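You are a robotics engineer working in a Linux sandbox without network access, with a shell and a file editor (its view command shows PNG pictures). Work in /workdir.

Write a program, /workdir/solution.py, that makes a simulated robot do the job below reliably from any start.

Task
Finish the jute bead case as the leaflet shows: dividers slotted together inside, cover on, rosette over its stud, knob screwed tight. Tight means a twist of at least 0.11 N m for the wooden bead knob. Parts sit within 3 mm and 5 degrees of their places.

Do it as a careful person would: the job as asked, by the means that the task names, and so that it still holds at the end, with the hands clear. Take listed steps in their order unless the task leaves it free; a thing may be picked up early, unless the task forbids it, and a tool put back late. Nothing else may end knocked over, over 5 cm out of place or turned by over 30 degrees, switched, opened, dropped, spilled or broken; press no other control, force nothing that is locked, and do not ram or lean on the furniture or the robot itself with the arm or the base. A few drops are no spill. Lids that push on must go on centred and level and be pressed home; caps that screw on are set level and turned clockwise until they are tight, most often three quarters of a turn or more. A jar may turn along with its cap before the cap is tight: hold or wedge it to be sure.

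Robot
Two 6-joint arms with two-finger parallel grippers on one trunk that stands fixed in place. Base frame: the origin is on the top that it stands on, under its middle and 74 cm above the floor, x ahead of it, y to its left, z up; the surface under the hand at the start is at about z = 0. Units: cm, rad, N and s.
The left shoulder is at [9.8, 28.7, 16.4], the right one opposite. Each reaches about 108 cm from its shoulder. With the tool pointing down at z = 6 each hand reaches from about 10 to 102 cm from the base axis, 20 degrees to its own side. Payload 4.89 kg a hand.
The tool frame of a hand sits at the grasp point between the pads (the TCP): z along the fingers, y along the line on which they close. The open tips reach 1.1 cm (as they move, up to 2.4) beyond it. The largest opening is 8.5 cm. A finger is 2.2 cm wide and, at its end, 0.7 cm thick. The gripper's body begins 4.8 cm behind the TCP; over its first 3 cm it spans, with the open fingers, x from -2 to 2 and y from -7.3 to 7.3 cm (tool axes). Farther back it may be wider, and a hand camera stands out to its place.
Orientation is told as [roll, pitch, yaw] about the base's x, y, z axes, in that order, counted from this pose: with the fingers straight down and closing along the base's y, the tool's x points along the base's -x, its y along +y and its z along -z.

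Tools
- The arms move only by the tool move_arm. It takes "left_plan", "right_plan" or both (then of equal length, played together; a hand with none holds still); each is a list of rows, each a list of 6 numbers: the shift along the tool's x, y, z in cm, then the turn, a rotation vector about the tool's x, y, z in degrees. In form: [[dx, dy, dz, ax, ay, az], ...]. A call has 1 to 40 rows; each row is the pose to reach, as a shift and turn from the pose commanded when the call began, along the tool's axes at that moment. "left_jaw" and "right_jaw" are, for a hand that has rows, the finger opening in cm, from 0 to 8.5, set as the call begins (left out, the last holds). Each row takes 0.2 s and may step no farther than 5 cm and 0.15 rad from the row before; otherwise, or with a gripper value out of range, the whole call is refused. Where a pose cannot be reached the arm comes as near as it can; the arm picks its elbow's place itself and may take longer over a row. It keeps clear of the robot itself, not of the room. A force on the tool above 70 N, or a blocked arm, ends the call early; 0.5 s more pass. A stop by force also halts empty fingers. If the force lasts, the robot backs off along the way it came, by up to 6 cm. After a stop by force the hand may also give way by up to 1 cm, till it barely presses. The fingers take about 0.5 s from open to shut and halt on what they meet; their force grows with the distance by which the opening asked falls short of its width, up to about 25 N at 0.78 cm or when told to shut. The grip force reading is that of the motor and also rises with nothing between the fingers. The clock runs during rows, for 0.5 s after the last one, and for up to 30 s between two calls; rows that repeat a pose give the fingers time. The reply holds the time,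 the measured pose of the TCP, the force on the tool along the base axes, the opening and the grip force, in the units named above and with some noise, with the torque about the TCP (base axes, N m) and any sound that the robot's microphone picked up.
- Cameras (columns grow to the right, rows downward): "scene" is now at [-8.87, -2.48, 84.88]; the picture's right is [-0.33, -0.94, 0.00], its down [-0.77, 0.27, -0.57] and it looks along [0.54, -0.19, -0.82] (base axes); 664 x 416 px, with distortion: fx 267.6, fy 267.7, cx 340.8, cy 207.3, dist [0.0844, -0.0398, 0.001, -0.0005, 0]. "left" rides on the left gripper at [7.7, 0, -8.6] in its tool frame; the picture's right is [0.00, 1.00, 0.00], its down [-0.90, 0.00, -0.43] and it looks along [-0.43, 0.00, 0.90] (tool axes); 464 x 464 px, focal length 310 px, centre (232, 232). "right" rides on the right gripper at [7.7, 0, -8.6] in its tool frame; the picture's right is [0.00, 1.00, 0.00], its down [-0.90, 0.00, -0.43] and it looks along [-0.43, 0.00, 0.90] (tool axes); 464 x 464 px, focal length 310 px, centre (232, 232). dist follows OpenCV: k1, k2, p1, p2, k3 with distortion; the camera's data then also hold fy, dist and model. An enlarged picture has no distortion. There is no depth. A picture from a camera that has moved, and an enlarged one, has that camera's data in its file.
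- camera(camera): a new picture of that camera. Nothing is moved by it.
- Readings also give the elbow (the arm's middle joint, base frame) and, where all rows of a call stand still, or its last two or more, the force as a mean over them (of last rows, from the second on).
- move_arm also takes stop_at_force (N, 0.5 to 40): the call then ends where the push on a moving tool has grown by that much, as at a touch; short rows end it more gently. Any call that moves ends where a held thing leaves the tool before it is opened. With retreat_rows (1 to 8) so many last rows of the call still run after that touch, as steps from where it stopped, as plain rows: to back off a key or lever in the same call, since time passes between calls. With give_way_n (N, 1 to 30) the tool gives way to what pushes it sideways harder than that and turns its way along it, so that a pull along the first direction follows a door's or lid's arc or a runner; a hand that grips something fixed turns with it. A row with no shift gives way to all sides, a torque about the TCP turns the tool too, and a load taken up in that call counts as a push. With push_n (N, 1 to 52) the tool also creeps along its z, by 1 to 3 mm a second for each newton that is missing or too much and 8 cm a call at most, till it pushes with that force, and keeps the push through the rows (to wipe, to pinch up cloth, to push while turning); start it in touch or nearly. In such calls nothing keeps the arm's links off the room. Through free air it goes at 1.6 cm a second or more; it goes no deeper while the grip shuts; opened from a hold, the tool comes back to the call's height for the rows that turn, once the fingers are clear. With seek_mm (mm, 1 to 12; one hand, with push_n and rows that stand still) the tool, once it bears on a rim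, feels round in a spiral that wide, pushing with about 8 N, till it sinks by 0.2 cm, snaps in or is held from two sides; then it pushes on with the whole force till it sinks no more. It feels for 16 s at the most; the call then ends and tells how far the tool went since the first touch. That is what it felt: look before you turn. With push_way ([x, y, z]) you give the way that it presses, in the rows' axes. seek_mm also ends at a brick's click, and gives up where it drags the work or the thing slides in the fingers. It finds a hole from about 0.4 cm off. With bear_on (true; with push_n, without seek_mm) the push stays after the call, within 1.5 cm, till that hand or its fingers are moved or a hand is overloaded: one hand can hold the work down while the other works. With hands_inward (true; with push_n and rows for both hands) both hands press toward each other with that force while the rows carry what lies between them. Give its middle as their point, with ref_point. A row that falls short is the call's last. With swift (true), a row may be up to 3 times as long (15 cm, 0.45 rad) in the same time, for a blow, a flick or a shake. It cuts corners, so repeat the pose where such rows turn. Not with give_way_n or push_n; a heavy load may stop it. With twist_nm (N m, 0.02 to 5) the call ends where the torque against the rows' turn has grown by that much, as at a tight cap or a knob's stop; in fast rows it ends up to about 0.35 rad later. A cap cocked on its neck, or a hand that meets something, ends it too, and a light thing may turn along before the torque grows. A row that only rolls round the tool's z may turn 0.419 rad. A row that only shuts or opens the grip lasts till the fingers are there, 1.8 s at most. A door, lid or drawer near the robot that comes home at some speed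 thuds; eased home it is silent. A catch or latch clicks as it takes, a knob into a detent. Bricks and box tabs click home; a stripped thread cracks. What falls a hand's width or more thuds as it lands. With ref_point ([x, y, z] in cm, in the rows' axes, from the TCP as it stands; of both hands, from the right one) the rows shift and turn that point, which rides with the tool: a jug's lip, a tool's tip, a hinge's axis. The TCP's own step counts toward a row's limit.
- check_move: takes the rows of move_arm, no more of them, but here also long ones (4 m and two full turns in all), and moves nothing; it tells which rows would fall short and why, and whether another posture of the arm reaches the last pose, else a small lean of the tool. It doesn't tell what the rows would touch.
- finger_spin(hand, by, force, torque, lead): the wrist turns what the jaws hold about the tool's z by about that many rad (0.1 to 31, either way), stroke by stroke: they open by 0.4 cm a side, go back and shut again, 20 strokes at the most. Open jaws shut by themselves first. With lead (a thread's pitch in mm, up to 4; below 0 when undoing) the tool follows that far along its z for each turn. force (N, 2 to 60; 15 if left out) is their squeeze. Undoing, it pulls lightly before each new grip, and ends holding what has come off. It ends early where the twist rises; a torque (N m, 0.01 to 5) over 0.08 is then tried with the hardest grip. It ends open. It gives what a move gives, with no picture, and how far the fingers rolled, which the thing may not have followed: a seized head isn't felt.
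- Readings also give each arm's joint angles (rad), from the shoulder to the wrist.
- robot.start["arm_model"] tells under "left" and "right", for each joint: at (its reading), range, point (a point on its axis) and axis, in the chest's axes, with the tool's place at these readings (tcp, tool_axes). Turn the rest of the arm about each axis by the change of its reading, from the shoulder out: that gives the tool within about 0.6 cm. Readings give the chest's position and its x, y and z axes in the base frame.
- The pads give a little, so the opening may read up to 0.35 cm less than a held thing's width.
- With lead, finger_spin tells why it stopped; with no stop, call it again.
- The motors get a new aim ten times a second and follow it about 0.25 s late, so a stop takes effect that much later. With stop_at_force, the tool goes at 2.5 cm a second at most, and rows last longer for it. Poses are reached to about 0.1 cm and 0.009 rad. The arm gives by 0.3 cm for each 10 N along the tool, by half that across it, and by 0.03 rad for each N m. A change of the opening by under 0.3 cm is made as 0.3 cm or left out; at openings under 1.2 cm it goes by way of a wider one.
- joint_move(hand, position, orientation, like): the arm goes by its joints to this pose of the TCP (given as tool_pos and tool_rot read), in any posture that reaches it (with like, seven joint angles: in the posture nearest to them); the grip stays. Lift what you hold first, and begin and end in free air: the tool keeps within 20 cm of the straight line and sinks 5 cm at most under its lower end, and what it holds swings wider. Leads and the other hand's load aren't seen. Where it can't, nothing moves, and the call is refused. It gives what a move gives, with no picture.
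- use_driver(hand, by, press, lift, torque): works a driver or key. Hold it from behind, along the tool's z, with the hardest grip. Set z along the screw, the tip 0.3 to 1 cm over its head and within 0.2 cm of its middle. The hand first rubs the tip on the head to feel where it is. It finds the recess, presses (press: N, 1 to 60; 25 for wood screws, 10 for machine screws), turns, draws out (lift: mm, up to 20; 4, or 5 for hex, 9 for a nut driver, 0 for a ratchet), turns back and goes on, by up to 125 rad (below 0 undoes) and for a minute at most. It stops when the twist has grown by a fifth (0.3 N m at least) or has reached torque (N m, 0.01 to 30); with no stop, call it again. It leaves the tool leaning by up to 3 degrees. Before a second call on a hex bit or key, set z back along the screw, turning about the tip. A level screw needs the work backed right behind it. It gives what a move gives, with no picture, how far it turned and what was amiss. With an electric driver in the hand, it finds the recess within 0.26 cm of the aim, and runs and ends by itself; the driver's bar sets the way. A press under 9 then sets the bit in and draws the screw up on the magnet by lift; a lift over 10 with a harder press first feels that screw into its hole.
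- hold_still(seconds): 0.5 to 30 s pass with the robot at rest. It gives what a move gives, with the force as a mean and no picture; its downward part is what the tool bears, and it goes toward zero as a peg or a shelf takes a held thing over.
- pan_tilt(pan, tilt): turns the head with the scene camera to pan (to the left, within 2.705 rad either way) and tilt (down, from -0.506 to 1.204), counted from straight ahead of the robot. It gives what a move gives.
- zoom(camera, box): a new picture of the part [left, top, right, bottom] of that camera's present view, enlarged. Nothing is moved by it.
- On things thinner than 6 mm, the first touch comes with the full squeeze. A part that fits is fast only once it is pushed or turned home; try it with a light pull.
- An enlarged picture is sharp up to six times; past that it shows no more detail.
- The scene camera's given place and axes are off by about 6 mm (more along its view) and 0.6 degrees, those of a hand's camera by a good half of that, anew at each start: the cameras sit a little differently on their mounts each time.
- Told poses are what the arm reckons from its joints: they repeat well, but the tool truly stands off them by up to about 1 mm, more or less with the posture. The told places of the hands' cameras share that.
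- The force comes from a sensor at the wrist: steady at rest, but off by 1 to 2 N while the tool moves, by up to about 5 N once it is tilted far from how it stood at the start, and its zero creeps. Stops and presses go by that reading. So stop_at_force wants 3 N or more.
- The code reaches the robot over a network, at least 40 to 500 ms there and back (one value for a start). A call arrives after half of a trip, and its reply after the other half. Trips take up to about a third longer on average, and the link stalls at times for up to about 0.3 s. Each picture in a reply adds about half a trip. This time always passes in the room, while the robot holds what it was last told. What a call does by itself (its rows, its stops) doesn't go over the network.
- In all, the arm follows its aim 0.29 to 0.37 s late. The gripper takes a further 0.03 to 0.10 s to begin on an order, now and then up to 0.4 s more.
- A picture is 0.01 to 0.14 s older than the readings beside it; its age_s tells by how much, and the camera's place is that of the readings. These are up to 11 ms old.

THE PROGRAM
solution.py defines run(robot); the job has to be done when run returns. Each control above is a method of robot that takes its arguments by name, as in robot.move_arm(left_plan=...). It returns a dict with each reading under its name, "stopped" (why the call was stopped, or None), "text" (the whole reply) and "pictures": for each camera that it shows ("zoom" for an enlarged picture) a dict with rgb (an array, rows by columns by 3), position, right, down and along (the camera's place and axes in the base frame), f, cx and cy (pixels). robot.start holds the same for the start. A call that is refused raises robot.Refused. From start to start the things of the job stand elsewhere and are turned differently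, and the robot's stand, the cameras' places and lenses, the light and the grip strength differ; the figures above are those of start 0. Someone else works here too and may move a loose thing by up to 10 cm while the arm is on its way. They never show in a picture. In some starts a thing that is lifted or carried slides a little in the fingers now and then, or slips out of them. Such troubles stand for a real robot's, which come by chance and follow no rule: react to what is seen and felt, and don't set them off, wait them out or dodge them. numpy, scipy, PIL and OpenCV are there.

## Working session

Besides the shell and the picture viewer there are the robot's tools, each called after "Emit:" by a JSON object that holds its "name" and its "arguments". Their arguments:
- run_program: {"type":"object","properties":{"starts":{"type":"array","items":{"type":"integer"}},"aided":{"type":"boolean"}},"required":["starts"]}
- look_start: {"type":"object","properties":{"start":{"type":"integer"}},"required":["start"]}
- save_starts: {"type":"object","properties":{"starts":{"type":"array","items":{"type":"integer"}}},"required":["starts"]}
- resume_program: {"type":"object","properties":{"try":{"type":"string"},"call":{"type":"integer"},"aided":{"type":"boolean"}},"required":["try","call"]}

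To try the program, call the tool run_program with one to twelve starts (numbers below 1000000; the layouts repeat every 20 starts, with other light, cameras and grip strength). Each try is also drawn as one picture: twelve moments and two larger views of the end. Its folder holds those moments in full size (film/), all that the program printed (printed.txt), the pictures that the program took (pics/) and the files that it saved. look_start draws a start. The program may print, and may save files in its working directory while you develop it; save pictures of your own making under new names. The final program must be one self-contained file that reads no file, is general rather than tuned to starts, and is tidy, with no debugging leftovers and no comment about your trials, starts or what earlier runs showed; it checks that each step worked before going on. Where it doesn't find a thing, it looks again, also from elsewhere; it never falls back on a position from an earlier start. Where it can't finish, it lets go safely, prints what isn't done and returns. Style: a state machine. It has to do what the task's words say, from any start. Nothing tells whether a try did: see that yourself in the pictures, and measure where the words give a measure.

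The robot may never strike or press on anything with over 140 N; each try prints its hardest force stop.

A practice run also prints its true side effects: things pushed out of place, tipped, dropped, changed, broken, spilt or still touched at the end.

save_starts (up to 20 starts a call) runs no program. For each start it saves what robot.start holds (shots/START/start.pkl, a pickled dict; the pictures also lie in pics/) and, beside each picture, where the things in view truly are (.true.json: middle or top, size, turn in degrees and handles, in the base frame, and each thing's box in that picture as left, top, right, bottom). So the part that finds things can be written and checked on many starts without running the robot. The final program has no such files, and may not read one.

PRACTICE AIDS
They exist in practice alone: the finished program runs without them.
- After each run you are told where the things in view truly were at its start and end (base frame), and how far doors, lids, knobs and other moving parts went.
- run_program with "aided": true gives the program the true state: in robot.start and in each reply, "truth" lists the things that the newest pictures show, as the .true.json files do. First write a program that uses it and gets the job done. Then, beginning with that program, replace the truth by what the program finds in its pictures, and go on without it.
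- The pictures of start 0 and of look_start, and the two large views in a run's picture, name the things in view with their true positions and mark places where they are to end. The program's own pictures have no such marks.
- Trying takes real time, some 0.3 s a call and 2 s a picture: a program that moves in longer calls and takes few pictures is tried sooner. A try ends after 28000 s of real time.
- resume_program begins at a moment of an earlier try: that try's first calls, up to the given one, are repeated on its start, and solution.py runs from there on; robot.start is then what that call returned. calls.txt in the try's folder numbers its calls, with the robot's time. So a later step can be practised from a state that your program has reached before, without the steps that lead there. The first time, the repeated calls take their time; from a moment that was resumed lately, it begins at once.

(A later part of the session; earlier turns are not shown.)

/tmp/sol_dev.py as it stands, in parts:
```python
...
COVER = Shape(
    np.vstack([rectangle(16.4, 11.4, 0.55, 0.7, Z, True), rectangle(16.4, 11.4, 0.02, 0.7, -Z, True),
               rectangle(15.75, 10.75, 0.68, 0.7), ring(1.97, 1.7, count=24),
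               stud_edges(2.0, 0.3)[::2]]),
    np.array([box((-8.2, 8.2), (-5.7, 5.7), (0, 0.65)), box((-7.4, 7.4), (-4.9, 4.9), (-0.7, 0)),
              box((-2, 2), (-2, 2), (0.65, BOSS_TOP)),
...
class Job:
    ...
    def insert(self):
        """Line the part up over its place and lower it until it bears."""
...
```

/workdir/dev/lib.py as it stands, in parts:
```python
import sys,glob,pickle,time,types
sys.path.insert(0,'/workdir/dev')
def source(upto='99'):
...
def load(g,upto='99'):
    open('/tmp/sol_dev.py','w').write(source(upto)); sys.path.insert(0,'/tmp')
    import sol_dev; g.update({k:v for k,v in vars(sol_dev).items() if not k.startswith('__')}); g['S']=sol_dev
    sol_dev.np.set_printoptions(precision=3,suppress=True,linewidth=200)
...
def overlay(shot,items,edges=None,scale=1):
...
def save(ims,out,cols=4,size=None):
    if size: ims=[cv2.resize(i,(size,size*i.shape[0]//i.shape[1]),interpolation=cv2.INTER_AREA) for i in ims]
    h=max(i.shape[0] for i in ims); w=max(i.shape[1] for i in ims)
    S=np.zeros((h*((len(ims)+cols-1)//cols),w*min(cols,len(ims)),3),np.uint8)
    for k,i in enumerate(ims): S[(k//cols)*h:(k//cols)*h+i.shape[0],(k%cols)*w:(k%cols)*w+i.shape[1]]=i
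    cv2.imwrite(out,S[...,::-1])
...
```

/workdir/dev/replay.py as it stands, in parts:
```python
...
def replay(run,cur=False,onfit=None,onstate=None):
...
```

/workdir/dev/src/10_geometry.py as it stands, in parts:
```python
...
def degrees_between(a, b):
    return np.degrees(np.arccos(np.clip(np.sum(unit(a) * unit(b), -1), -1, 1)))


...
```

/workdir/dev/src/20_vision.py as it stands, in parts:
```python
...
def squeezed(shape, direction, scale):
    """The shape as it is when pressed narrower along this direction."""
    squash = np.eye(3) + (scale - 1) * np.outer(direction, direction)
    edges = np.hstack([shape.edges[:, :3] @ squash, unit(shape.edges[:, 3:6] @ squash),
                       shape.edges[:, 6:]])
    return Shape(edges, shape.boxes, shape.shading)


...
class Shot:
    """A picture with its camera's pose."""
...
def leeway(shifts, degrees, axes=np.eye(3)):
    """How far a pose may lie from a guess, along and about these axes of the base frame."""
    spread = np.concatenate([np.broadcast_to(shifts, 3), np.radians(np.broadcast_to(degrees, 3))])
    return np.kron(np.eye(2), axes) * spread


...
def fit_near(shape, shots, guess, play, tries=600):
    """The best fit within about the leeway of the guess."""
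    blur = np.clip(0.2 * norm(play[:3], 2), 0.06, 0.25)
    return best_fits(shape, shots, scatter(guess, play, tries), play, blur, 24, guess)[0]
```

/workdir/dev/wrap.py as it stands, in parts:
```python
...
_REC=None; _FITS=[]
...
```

```bash
cd /workdir; cat > dev/log.sh <<'E'
#!/bin/sh
sed -e 's/stopped in row \([0-9]*\) ([a-z]* hand): the force on the tool changed by.*/touch r\1/' -e 's/stopped in row [0-9]* ([a-z]* hand): the held thing left.*/LEFT TOOL/' -e 's/  */ /g' -e 's/\[ /[/g' -e 's/ \]/]/g' -e 's/ true tilt/ T/' -e 's/ cpu=[0-9]*//' -e 's/move_arm //' "$1/log.txt" | grep -v 'measure jute' | awk '/^\[/{printf "%s%s ", (p?"":""), $1; p=1; next}{print; p=0}' | cut -c1-${W:-190}
E
dev/log.sh runs/015_start9 | sed -n '7,200p' | head -60
```

```text
 #34 f4 spot [83, 43, 42, 42, 40, 37] cover x2 sup 0.63 [12 108]/[16 175] sc 84 [36.62 -19.66 3.43] tilt 1.2 yaw 71.3 ERR [-0.08 0.04 0.23] T 0 yaw -109
 #34 f5 spot [39, 39, 35, 35, 29, 25] rosette x2 sup 0.62 [0 55]/[0 88] sc 40 [22.69 -30.91 2.32] tilt 13.0 yaw -0.3 ERR [0.09 0.39 0.92] T 0 yaw 119
 #34 f6 spot [29, 29, 29, 28, 28] knob x2 sup 0.61 [0 41]/[0 67] sc 30 [36.8 -32.25 1.44] tilt 63.3 yaw 18.5 ERR [0.1 -0.15 -0.46] T 0 yaw 66
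[find]  #40 f7 spot [47, 28, 26] long x2 sup 0.56 [38 37]/[68 66] sc 47 [32.57 14.03 2.82] tilt 0.2 yaw 179.8 ERR [0.07 0.03 0.02] T 0 yaw 0
[reach] [close]  #43 f8 close long x1 sup 0.70 [39]/[56] sc 27 [32.57 13.98 2.82] tilt 0.4 yaw 179.9 ERR [0.07 -0.02 0.02] T 0 yaw 0
[carry_over]  #49 left [34.19, 0.49, 11.53] F [-0.4, 0.3, -0.2] w 0.0 LEFT TOOL
Setback: the long divider slipped out of the left hand
[note_drop] [search]  #60 f9 spot [88, 67, 63, 54, 50, 44] long x3 sup 0.59 [46 41 42]/[87 58 73] sc 88 [32.1 2.86 4.29] tilt 94.4 yaw 109.7 ERR [0. -0.04 -0.01] T 97 yaw -70
 #66 f10 spot [73] long x2 sup 0.55 [52 61]/[102 104] sc 73 [32.14 2.85 4.33] tilt 91.6 yaw 109.8 ERR [0.04 -0.05 0.03] T 97 yaw -70
[reach] [close]  #69 f11 close long x1 sup 0.50 [36]/[72] sc 22 [32.13 2.84 4.34] tilt 91.7 yaw 109.8 ERR [0.03 -0.06 0.04] T 97 yaw -70
[carry_over] [hand_over] [close]  #80 f12 close long x2 sup 0.54 [33 30]/[61 56] sc 40 [21.05 0.01 15.08] tilt 54.3 yaw 168.2 ERR [0.05 0.01 0.08] T 54 yaw -11
 #81 right [17.74, -4.6, 19.9] F [-2.9, 4.2, 4.1] w 1.83 right hand out of reach, approached as far as the arm can: row 2 (row 2: the arm would meet the robot's body; short by 1.2 cm and 0.0
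 #82 right [17.83, -4.48, 19.78] F [-3.2, 4.1, 4.2] w 1.83 right hand out of reach, approached as far as the arm can: row 2 (row 2: the arm would meet the robot's body; short by 0.6 cm and 0
 #84 right [17.83, -4.48, 19.78] F [-3.4, 4.1, 4.1] w 1.83 right hand out of reach, approached as far as the arm can: row 1 (row 1: the arm would meet the robot's body; short by 2.4 cm and 0
Setback: the fingers did not get hold of the long divider
[carry_over] [hand_over] [close]  #93 f13 close long x2 sup 0.59 [41 28]/[60 55] sc 45 [21.06 -0. 15.06] tilt 54.5 yaw 168.1 ERR [0.06 -0. 0.06] T 54 yaw -11
 #94 right [17.82, -4.58, 19.86] F [-3.9, 4.3, 3.7] w 1.83 right hand out of reach, approached as far as the arm can: row 2 (row 2: the arm would meet the robot's body; short by 1.2 cm and 0
 #95 right [17.82, -4.59, 19.86] F [-3.7, 4.4, 3.6] w 1.83 right hand out of reach, approached as far as the arm can: row 1 (row 1: the arm would meet the robot's body; short by 0.3 cm and 0
 #97 right [17.82, -4.59, 19.86] F [-3.8, 4.2, 3.6] w 1.83 right hand out of reach, approached as far as the arm can: row 1 (row 1: the arm would meet the robot's body; short by 2.5 cm and 0
Setback: the fingers did not get hold of the long divider
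[carry_over] [hand_over] [close]  #106 f14 close long x2 sup 0.48 [22 32]/[59 55] sc 31 [20.96 0.19 15.14] tilt 46.7 yaw 168.7 ERR [-0.04 0.09 0.14] T 55 yaw -11
[carry_over] [align]  #119 f16 measure long x2 sup 0.46 [17 16]/[40 31] sc 18 [34.24 0.55 8.84] tilt 1.2 yaw 90.0 ERR [0.04 0.05 -0.06] T 1 yaw -90
[insert]  #121 right [34.26, 2.55, 6.12] F [1.4, -1.1, 0.9] w 0.29 touch r21
[release] [check]  #125 f17 check long x2 sup 0.61 [18 42]/[28 70] sc 40 [34.23 0.46 3.21] tilt 0.7 yaw 89.5 ERR [-0.07 -0.04 -0.09] T 0 yaw -90
The long divider sits 1.1 mm and 0.7 degrees from its place.
[find]  #129 check left hand would fall short: row 7, 8 (row 7: the arm would meet the robot's body; short by 0.4 cm and 0.052 ra
 #132 f18 spot [44] long x2 sup 0.54 [33 40]/[71 65] sc 45 [32.46 19.46 2.81] tilt 0.2 yaw 179.9 ERR [-0.04 -0.04 0.01] T 0 yaw 0
[reach] [close]  #135 f19 close long x1 sup 0.74 [44]/[59] sc 31 [32.46 19.48 2.81] tilt 0.1 yaw 179.9 ERR [-0.04 -0.02 0.01] T 0 yaw 0
[carry_over] [align]  #147 f21 measure long x2 sup 0.58 [21 42]/[35 74] sc 42 [30.77 0.38 8.44] tilt 1.2 yaw 89.5 ERR [-0.03 -0.02 0.04] T 1 yaw -90
[insert]  #149 left [30.83, 0.72, 6.55] F [0.2, 0.1, 0.8] w 0.29 touch r21
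[release] [check]  #153 f22 check long x2 sup 0.62 [44 28]/[65 53] sc 49 [30.89 0.54 3.31] tilt 0.4 yaw 89.7 ERR [-0.01 0.04 0.01] T 0 yaw -90
The long divider sits 0.9 mm and 0.4 degrees from its place.
[find]  #159 f23 spot [43, 25, 22, 14] short x2 sup 0.58 [34 34]/[55 61] sc 44 [32.52 25.07 2.9] tilt 1.1 yaw 179.4 ERR [0.02 0.07 0.1] T 0 yaw 0
[reach] [close]  #162 f24 close short x1 sup 0.70 [31]/[44] sc 21 [32.5 25. 2.9] tilt 0.9 yaw 179.7 ERR [-0. -0. 0.1] T 0 yaw 0
[carry_over]  #168 left [34.03, 20.06, 16.16] F [0.1, 0.3, -0.2] w 0.0 LEFT TOOL
Setback: the short divider slipped out of the left hand
[note_drop] [search]  #177 f25 spot [81, 55, 40, 38, 35, 34] short x3 sup 0.57 [42 34 48]/[75 67 76] sc 81 [32.89 21.11 1.94] tilt 74.0 yaw 168.6 ERR [0.09 0.01 0.04] T 71 yaw -11
 #183 f26 spot [53, 50] short x2 sup 0.58 [37 49]/[78 71] sc 53 [32.82 21.03 2.11] tilt 72.2 yaw 168.7 ERR [0.02 -0.07 0.21] T 71 yaw -11
[reach] [close]  #186 f27 close short x1 sup 0.68 [40]/[59] sc 28 [32.81 21.12 2.11] tilt 72.2 yaw 168.5 ERR [0.01 0.02 0.21] T 71 yaw -11
 #189 left [37.01, 21.04, 4.61] F [-1.5, 2.1, 6.6] w 0.0 stopped in row 1 (left hand): the force on the tool passed its limit at 70 N (the readings are from after the stop); the commanded po
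 #190 left [37.0, 21.04, 4.6] F [-0.1, 0.7, 0.3] w 4.87 stops so far: 1, the hardest at 70 N
 #191 left [36.95, 22.5, 9.29] F [0.1, 0.4, -0.2] w 4.87 stops so far: 1, the hardest at 70 N
Setback: the fingers did not get hold of the short divider
[find]  #193 left [35.52, 26.18, 11.53] F [0.4, 0.2, -0.3] w 4.87 stops so far: 1, the hardest at 70 N
 #196 left [36.76, 14.29, 12.64] F [0.5, 0.5, 0.1] w 4.87 stops so far: 1, the hardest at 70 N
 #197 f28 spot [51, 37, 30, 29, 23, 22] short x2 sup 0.64 [29 50]/[53 70] sc 52 [32.87 21.91 1.85] tilt 73.2 yaw 175.1 ERR [-0.03 0.01 0.15] T 73 yaw -5
[reach]  #199 left [36.98, 23.67, 8.86] F [0.0, 0.3, 0.9] w 4.87 stops so far: 1, the hardest at 70 N
[close]  #200 f29 close short x1 sup 0.73 [41]/[56] sc 29 [32.87 21.95 1.86] tilt 73.1 yaw 175.2 ERR [-0.03 0.05 0.16] T 73 yaw -5
 #201 left [36.96, 23.09, 6.95] F [0.6, 0.3, 0.6] w 4.87 stops so far: 1, the hardest at 70 N
 #202 left [37.04, 22.18, 4.06] F [0.2, 0.7, 0.9] w 4.87 stops so far: 1, the hardest at 70 N
 #203 left [37.01, 22.22, 4.21] F [-0.1, 1.8, 3.4] w 0.0 stops so far: 1, the hardest at 70 N
 #204 left [37.0, 22.24, 4.07] F [0.1, 0.6, 0.5] w 4.84 stops so far: 1, the hardest at 70 N
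 #205 left [37.0, 23.69, 8.89] F [0.1, 0.1, 0.1] w 4.84 stops so far: 1, the hardest at 70 N
Setback: the fingers did not get hold of the short divider
[find]  #207 left [38.43, 21.85, 13.17] F [0.4, 0.7, -0.1] w 4.84 stops so far: 1, the hardest at 70 N
 #210 left [33.08, 16.0, 11.33] F [1.0, 0.9, 0.1] w 4.84 stops so far: 1, the hardest at 70 N
 #211 f30 spot [56, 36, 17] short x2 sup 0.60 [48 39]/[74 71] sc 57 [32.92 22.25 1.74] tilt 77.5 yaw 179.8 ERR [-0.08 0.05 0.24] T 74 yaw 0
[reach]  #213 left [35.28, 23.77, 8.68] F [0.8, 1.1, 0.9] w 4.84 stops so far: 1, the hardest at 70 N
[close]  #214 f31 close short x1 sup 0.62 [36]/[58] sc 23 [32.86 22.29 1.73] tilt 77.4 yaw 179.9 ERR [-0.14 0.09 0.23] T 74 yaw 0
 #215 left [35.84, 23.47, 6.79] F [0.6, 1.2, 0.9] w 4.84 stops so far: 1, the hardest at 70 N
```

```bash
cd /workdir && python3 dev/replay.py runs/015_start9 12 26 27 28 >/dev/null; dev/log.sh runs/015_start7 | sed -n '7,200p' | grep -v 'close long\|spot.*long' | tail -42
```

```text
[insert]  #57 left [34.23, -4.46, 6.06] F [-0.6, -0.3, 1.1] w 0.27 touch r21
[release] [check]  #61 f11 check long x2 sup 0.64 [49 30]/[67 55] sc 54 [34.26 -4.5 3.32] tilt 0.7 yaw 90.1 ERR [0.06 -0.1 0.02] T 0 yaw -90
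The long divider sits 0.5 mm and 0.7 degrees from its place.
[carry_over] [align]  #79 f15 measure long x2 sup 0.60 [23 30]/[31 58] sc 35 [30.77 -4.46 8.71] tilt 1.1 yaw 90.0 ERR [-0.03 -0.06 -0.09] T 1 yaw -90
[insert]  #81 left [30.88, -4.54, 6.1] F [-1.0, 1.0, 0.7] w 0.27 touch r21
[release] [check]  #85 f16 check long x2 sup 0.59 [47 35]/[67 73] sc 53 [30.89 -4.52 3.35] tilt 0.7 yaw 90.1 ERR [-0.01 -0.02 0.05] T 0 yaw -90
The long divider sits 0.9 mm and 0.7 degrees from its place.
[find]  #91 f17 spot [54, 17] short x2 sup 0.71 [41 36]/[55 54] sc 55 [32.51 20.03 2.82] tilt 0.1 yaw -179.8 ERR [0.01 0.03 0.02] T 0 yaw 0
[reach] [close]  #94 f18 close short x1 sup 0.85 [37]/[44] sc 27 [32.51 20.01 2.82] tilt 0.0 yaw -179.9 ERR [0.01 0.01 0.02] T 0 yaw 0
[carry_over] [align]  #105 f20 measure short x2 sup 0.49 [19 15]/[25 44] sc 21 [32.54 -8.3 8.45] tilt 0.4 yaw -179.9 ERR [0.04 -0. 0.05] T 0 yaw 0
[insert]  #107 left [32.57, -8.27, 6.34] F [-0.4, 0.6, 0.7] w 0.27 touch r20
[release] [check]  #111 f21 check short x2 sup 0.55 [25 21]/[40 44] sc 29 [32.47 -8.24 3.26] tilt 0.5 yaw -179.6 ERR [-0.03 -0.04 -0.04] T 0 yaw 0
The short divider sits 0.9 mm and 0.6 degrees from its place.
[find]  #117 f22 spot [52, 14] short x2 sup 0.72 [39 39]/[54 55] sc 53 [32.5 25.48 2.83] tilt 0.0 yaw -179.9 ERR [-0. -0.02 0.03] T 0 yaw 0
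[reach] [close]  #120 f23 close short x1 sup 0.86 [38]/[44] sc 28 [32.49 25.49 2.83] tilt 0.0 yaw -179.8 ERR [-0.01 -0.01 0.03] T 0 yaw 0
[carry_over]  #126 left [35.23, 14.12, 11.52] F [-0.7, 0.4, -0.3] w 0.0 LEFT TOOL
Setback: the short divider slipped out of the left hand
[note_drop] [search]  #135 f24 spot [95, 75, 67, 65, 58, 51] short x3 sup 0.61 [52 51 38]/[81 80 67] sc 95 [33.65 20.77 2.14] tilt 92.3 yaw -180.0 ERR [-0.05 0.07 -0.06] T 90 yaw 0
 #141 f25 spot [60, 56] short x2 sup 0.69 [53 35]/[69 60] sc 61 [33.61 20.7 2.19] tilt 91.0 yaw 179.8 ERR [-0.09 0. -0.01] T 90 yaw 0
[reach] [close]  #144 f26 close short x1 sup 0.71 [42]/[59] sc 30 [33.62 20.73 2.2] tilt 91.0 yaw 180.0 ERR [-0.08 0.03 0.] T 90 yaw 0
[carry_over] [hand_over] [close]  #156 f27 close short x2 sup 0.66 [30 35]/[41 57] sc 45 [20.98 0.09 15.08] tilt 47.2 yaw 167.3 ERR [-0.02 0.09 0.08] T 45 yaw -12
[carry_over] [align]  #169 f29 measure short x2 sup 0.49 [7 25]/[21 45] sc 19 [32.58 -4.54 8.89] tilt 0.5 yaw 179.7 ERR [-0.02 -0.04 -0.01] T 0 yaw 0
[insert]  #171 right [32.24, -4.48, 6.14] F [0.7, 0.0, 1.4] w 0.27 touch r20
[release] [check]  #175 f30 check short x2 sup 0.55 [27 23]/[47 45] sc 32 [32.58 -4.6 3.26] tilt 0.6 yaw 179.8 ERR [0.08 -0.1 -0.04] T 0 yaw 0
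The short divider sits 1.3 mm and 0.6 degrees from its place.
[find]  #181 f31 spot [50, 22] short x2 sup 0.66 [35 39]/[52 59] sc 50 [32.51 30.94 2.84] tilt 0.4 yaw -179.7 ERR [0.01 -0.06 0.04] T 0 yaw 0
[reach] [close]  #184 f32 close short x1 sup 0.85 [26]/[31] sc 19 [32.51 31.01 2.84] tilt 0.4 yaw -179.9 ERR [0.01 0.01 0.04] T 0 yaw 0
[carry_over] [align]  #197 f34 measure short x2 sup 0.51 [18 26]/[24 61] sc 27 [32.45 -0.71 8.9] tilt 0.3 yaw 179.7 ERR [0.05 -0.01 0.] T 0 yaw 0
[insert]  #199 left [32.5, -0.65, 6.04] F [-0.7, 0.7, 1.3] w 0.27 touch r21
[release] [check]  #203 f35 check short x2 sup 0.57 [28 20]/[41 44] sc 31 [32.49 -0.63 3.27] tilt 0.8 yaw -179.4 ERR [-0.01 -0.03 -0.03] T 0 yaw 0
The short divider sits 0.9 mm and 1.0 degrees from its place.
[find]  #209 f36 spot [59] cover x2 sup 0.42 [52 62]/[134 138] sc 59 [38.08 -23.95 3.27] tilt 0.5 yaw 99.4 ERR [-0.02 -0.05 0.07] T 0 yaw -81
[reach] [close]  #212 f37 close cover x1 sup 0.44 [67]/[153] sc 36 [38.08 -23.91 3.28] tilt 0.3 yaw 99.3 ERR [-0.02 -0.01 0.08] T 0 yaw -81
[carry_over] [align]  #224 f39 measure cover x2 sup 0.19 [10 29]/[110 94] UNSEEN sc 1 [32.24 -4.68 9.34] tilt 5.7 yaw 93.9 ERR [-0.26 -0.18 -0.36] T 0 yaw -85
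Setback: the cover is not seen in the hand
[carry_over] [align]  #232 f41 measure cover x2 sup 0.24 [20 26]/[106 84] UNSEEN sc 11 [32.57 -4.4 9.75] tilt 2.7 yaw 98.8 ERR [-0.03 0. -0.05] T 0 yaw -84
Setback: the cover is not seen in the hand
[carry_over] [align]  #239 f43 measure cover x2 sup 0.20 [16 23]/[108 86] UNSEEN sc 3 [32.28 -4.48 9.83] tilt 1.3 yaw 90.6 ERR [-0.22 0.02 0.13] T 0 yaw -85
Setback: the cover is not seen in the hand
[carry_over] [align]  #246 f45 measure cover x2 sup 0.22 [23 16]/[108 74] UNSEEN sc 6 [32.48 -4.54 10.08] tilt 5.6 yaw 98.9 ERR [-0.12 -0.04 0.28] T 0 yaw -84
Setback: the cover is not seen in the hand
[give_up] Not done: cover, rosette, knob
```

View /workdir/pics/a.png

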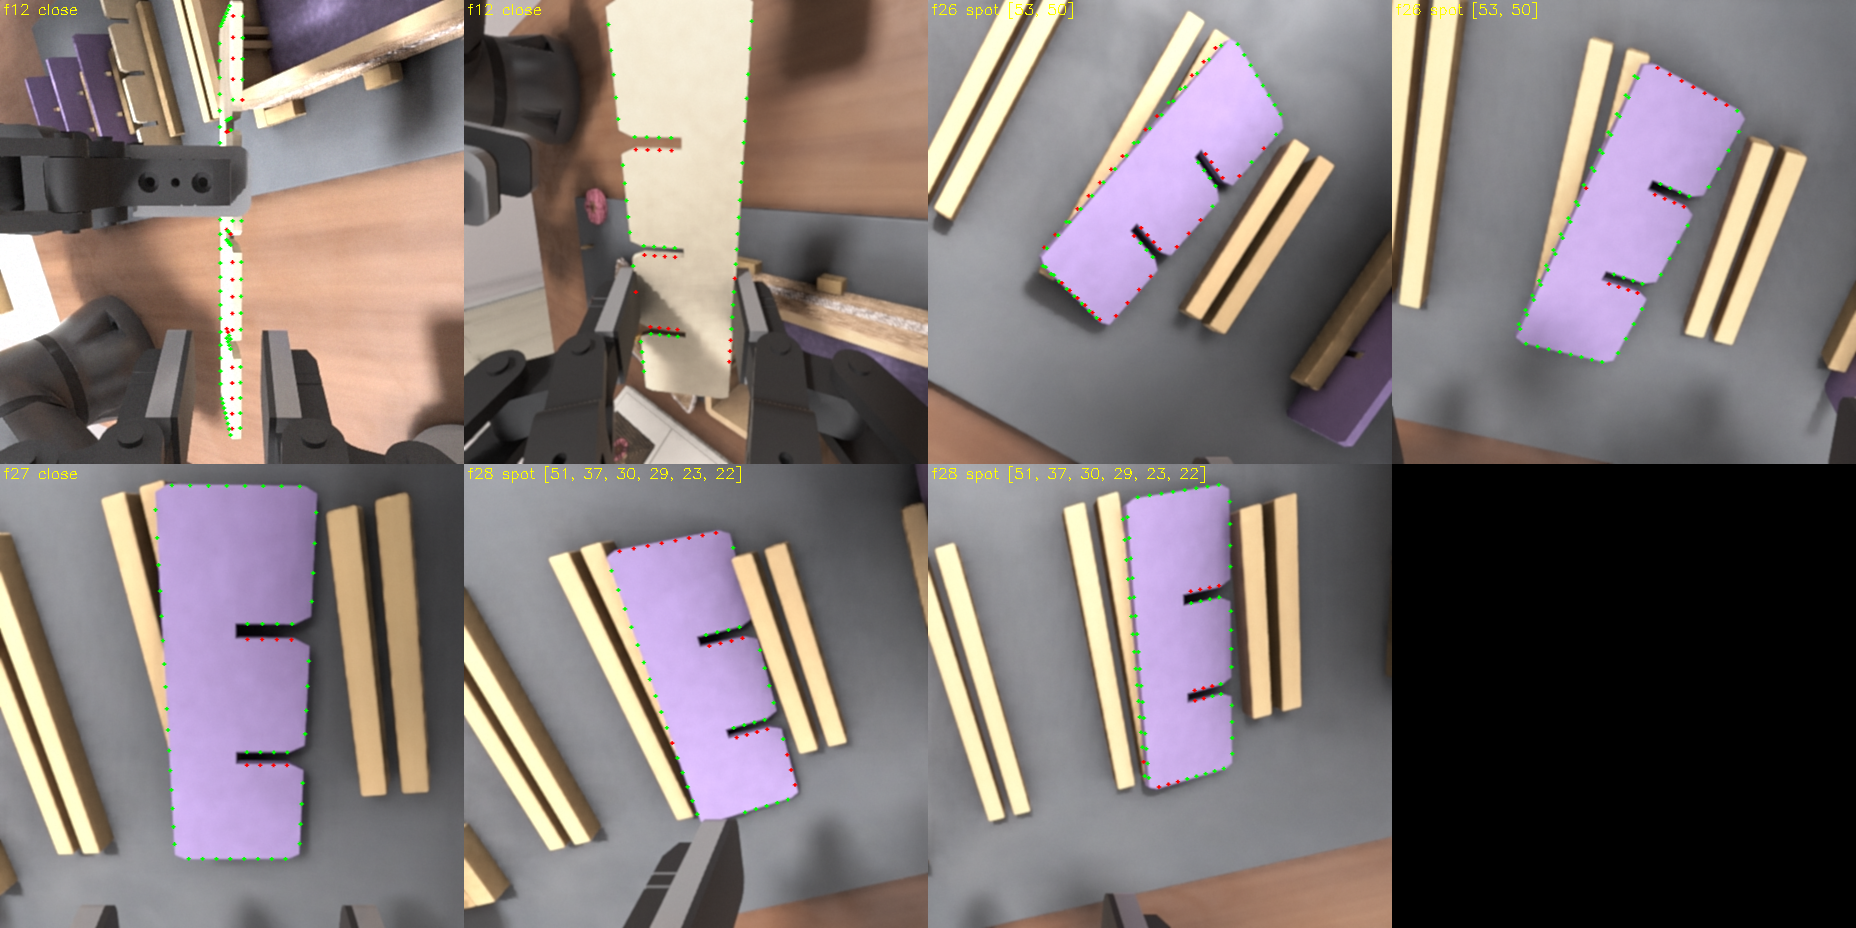

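```bash
cd /workdir && python3 dev/replay.py runs/015_start7 36 37 39 41 >/dev/null
```

```text
(no output)
```

View /workdir/pics/a.png

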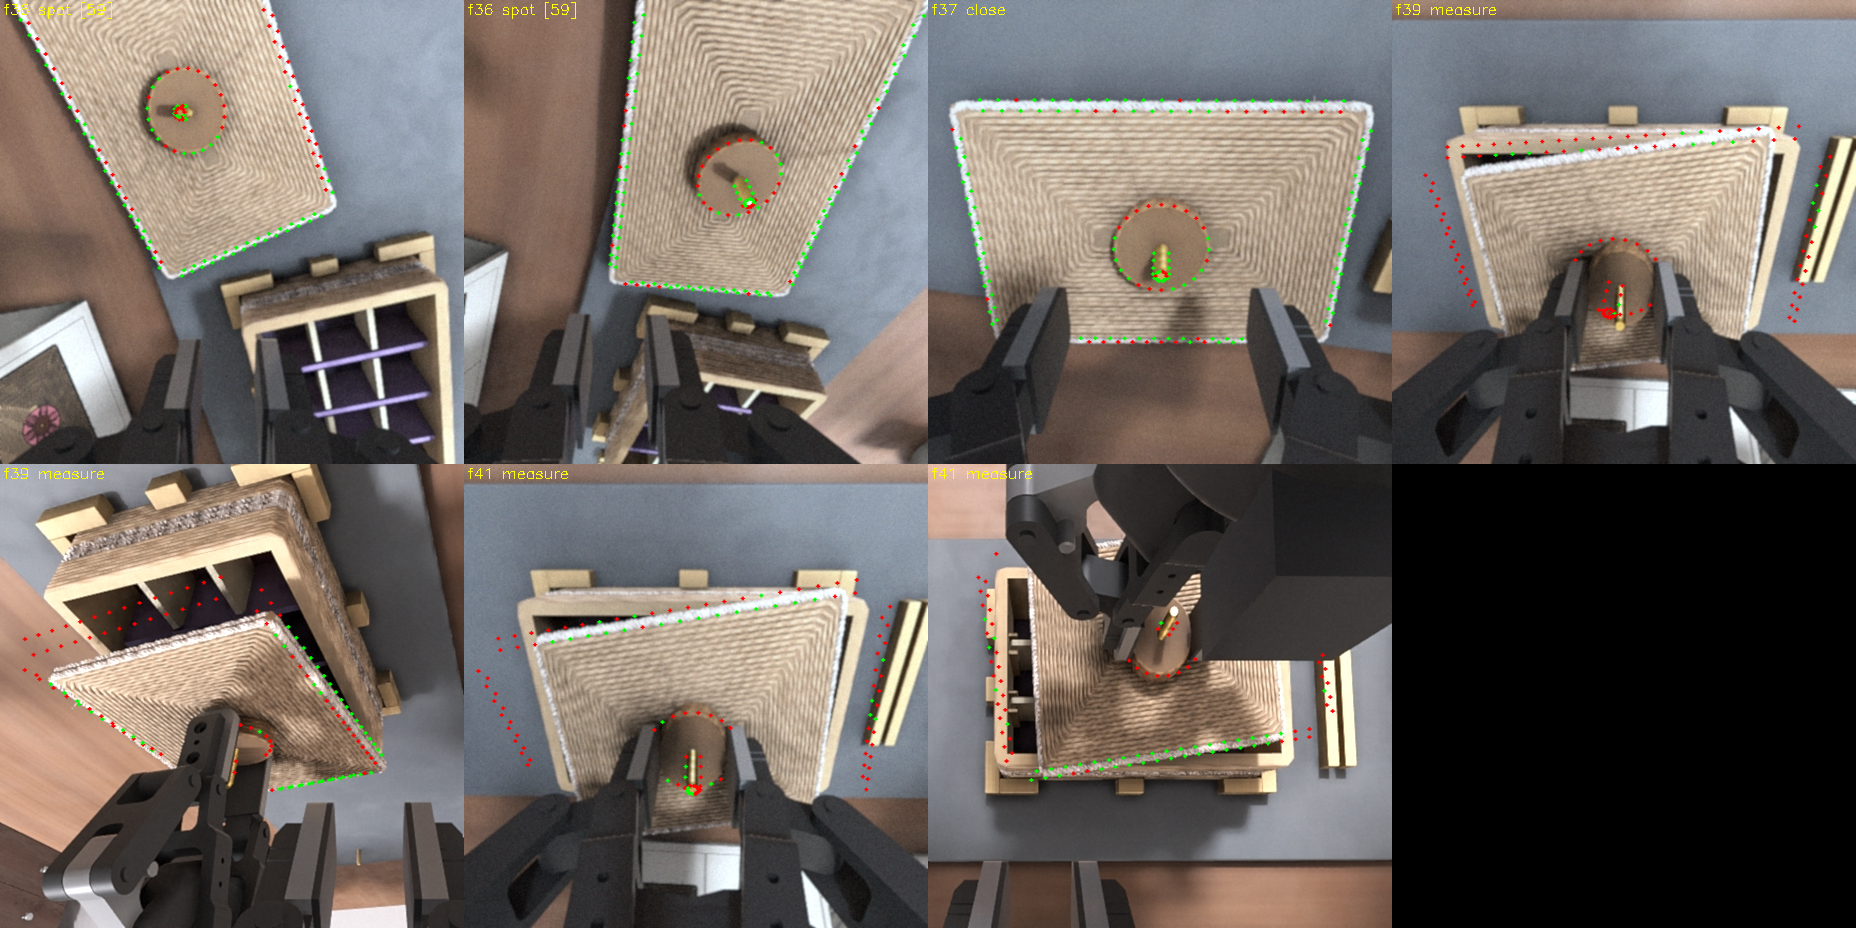

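```bash
cd /workdir && cat > dev/grab.py <<'E'
"""grab.py RUN OUT N...: save the shots of these fits"""
import sys; sys.path.insert(0,'/workdir/dev')
import replay,pickle,numpy as np
run,out=sys.argv[1:3]; want=[int(a) for a in sys.argv[3:]]; D={}; J=[]
def onfit(i,tag,shape,shots,f):
    import sol_rp as m
    if i in want:
        h=J[-1].holder
        D[i]=dict(tag=tag,shots=[dict(rgb=s.rgb,camera=s.camera,f=s.f,centre=s.centre,screens=s.screens,depth=s.depth) for s in shots],pose=f.pose if f else None,truth=m._REC.truth,tool=h and h.tool,width=h and h.width,grip=h and h.grip,board=J[-1].cell.board,leaflet=J[-1].cell.leaflet,poses=[p.pose for p in J[-1].cell.parts],part=J[-1].part and J[-1].cell.parts.index(J[-1].part))
        if i==max(want): raise replay.End
replay.replay(run,onstate=lambda j,n:J.append(j),onfit=onfit)
pickle.dump(D,open(out,'wb'))
E
cat >> dev/lib.py <<'E'
def shots_of(d):
    import sol_dev as S; out=[]
    for s in d['shots']:
        c=s['camera']; sh=S.Shot(dict(right=c[:3,0],down=c[:3,1],along=c[:3,2],position=c[:3,3],f=s['f'],cx=s['centre'][0]+.5,cy=s['centre'][1]+.5,rgb=s['rgb']),screens=s['screens']); sh.depth=s['depth']; out.append(sh)
    return out
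def true(d,name): return [t for t in d['truth'] if name in t['name']]
E
mkdir -p data; python3 dev/grab.py runs/015_start7 data/cov7.pkl 36 37 39 41 43 45
cat > dev/c1.py <<'E'
import sys; sys.path.insert(0,'dev')
import lib,pickle; lib.load(globals())
D=pickle.load(open('data/cov7.pkl','rb'))
ims=[]
for i in (39,41,43,45):
    d=D[i]; shots=lib.shots_of(d); t=lib.true(d,'cover')[0]
    for sc in (0.72,0.75,0.78,0.81,0.84):
        pose=d['tool']@d['grip']
        for it in range(3):
            sh=squeezed(COVER,(inv(d['tool'])@pose)[1,:3],sc)
            f=fit_near(sh,shots,pose,leeway((0.5,0.06,0.5),(4,8,6),d['tool'][:3,:3]),1000); pose=f.pose
        print(i,d['width'],sc,round(f.score),round(f.support,2),pose[:3,3]+1.6*pose[:3,2]-t['centre'],round(np.degrees(np.arctan2(pose[1,0],pose[0,0]))-180,1),t['yaw'],round(degrees_between(pose[:3,2],Z),1),t['tilt'])
        if sc==0.78 and i==39: ims+=[lib.overlay(s,[(sh,pose)],0.3,2) for s in shots]
lib.save(ims,'pics/a.png',4)
E
python3 dev/c1.py
```

```text
39 2.97 0.72 30 0.35 [-0.016 -0.033  0.146] -84.3 -85.0 0.8 0
39 2.97 0.75 36 0.38 [ 0.009 -0.022  0.067] -84.4 -85.0 1.3 0
39 2.97 0.78 22 0.31 [ 0.107 -0.006 -0.098] -87.8 -85.0 1.0 0
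39 2.97 0.81 22 0.31 [-0.012 -0.155  0.107] -83.1 -85.0 3.5 0
39 2.97 0.84 22 0.31 [-0.019 -0.136  0.057] -82.8 -85.0 4.1 0
41 2.97 0.72 27 0.35 [-0.021 -0.014  0.038] -83.5 -84.0 0.4 0
41 2.97 0.75 28 0.35 [-0.041 -0.015  0.037] -86.9 -84.0 0.4 0
41 2.97 0.78 31 0.35 [-0.007 -0.021 -0.4  ] -83.0 -84.0 6.1 0
41 2.97 0.81 22 0.32 [-0.026 -0.014  0.002] -82.7 -84.0 0.8 0
41 2.97 0.84 20 0.3 [-0.026 -0.002  0.008] -82.4 -84.0 0.2 0
43 2.97 0.72 25 0.33 [-0.082 -0.053  0.199] -84.2 -85.0 1.8 0
43 2.97 0.75 26 0.33 [-0.017 -0.046  0.101] -86.9 -85.0 0.6 0
43 2.97 0.78 24 0.33 [-0.066 -0.135  0.044] -82.9 -85.0 5.8 0
43 2.97 0.81 19 0.3 [-0.004 -0.081 -0.155] -82.9 -85.0 3.4 0
43 2.97 0.84 11 0.25 [-0.177 -0.011  0.22 ] -89.9 -85.0 1.1 0
45 2.97 0.72 27 0.35 [-0.067 -0.033  0.06 ] -84.3 -84.0 1.3 0
45 2.97 0.75 25 0.34 [-0.08  -0.029  0.032] -87.1 -84.0 0.3 0
45 2.97 0.78 15 0.28 [-0.222 -0.011 -0.356] -87.8 -84.0 2.2 0
45 2.97 0.81 18 0.29 [-0.067 -0.023  0.023] -82.4 -84.0 0.9 0
45 2.97 0.84 14 0.27 [-0.058 -0.028 -0.043] -82.4 -84.0 1.0 0
```

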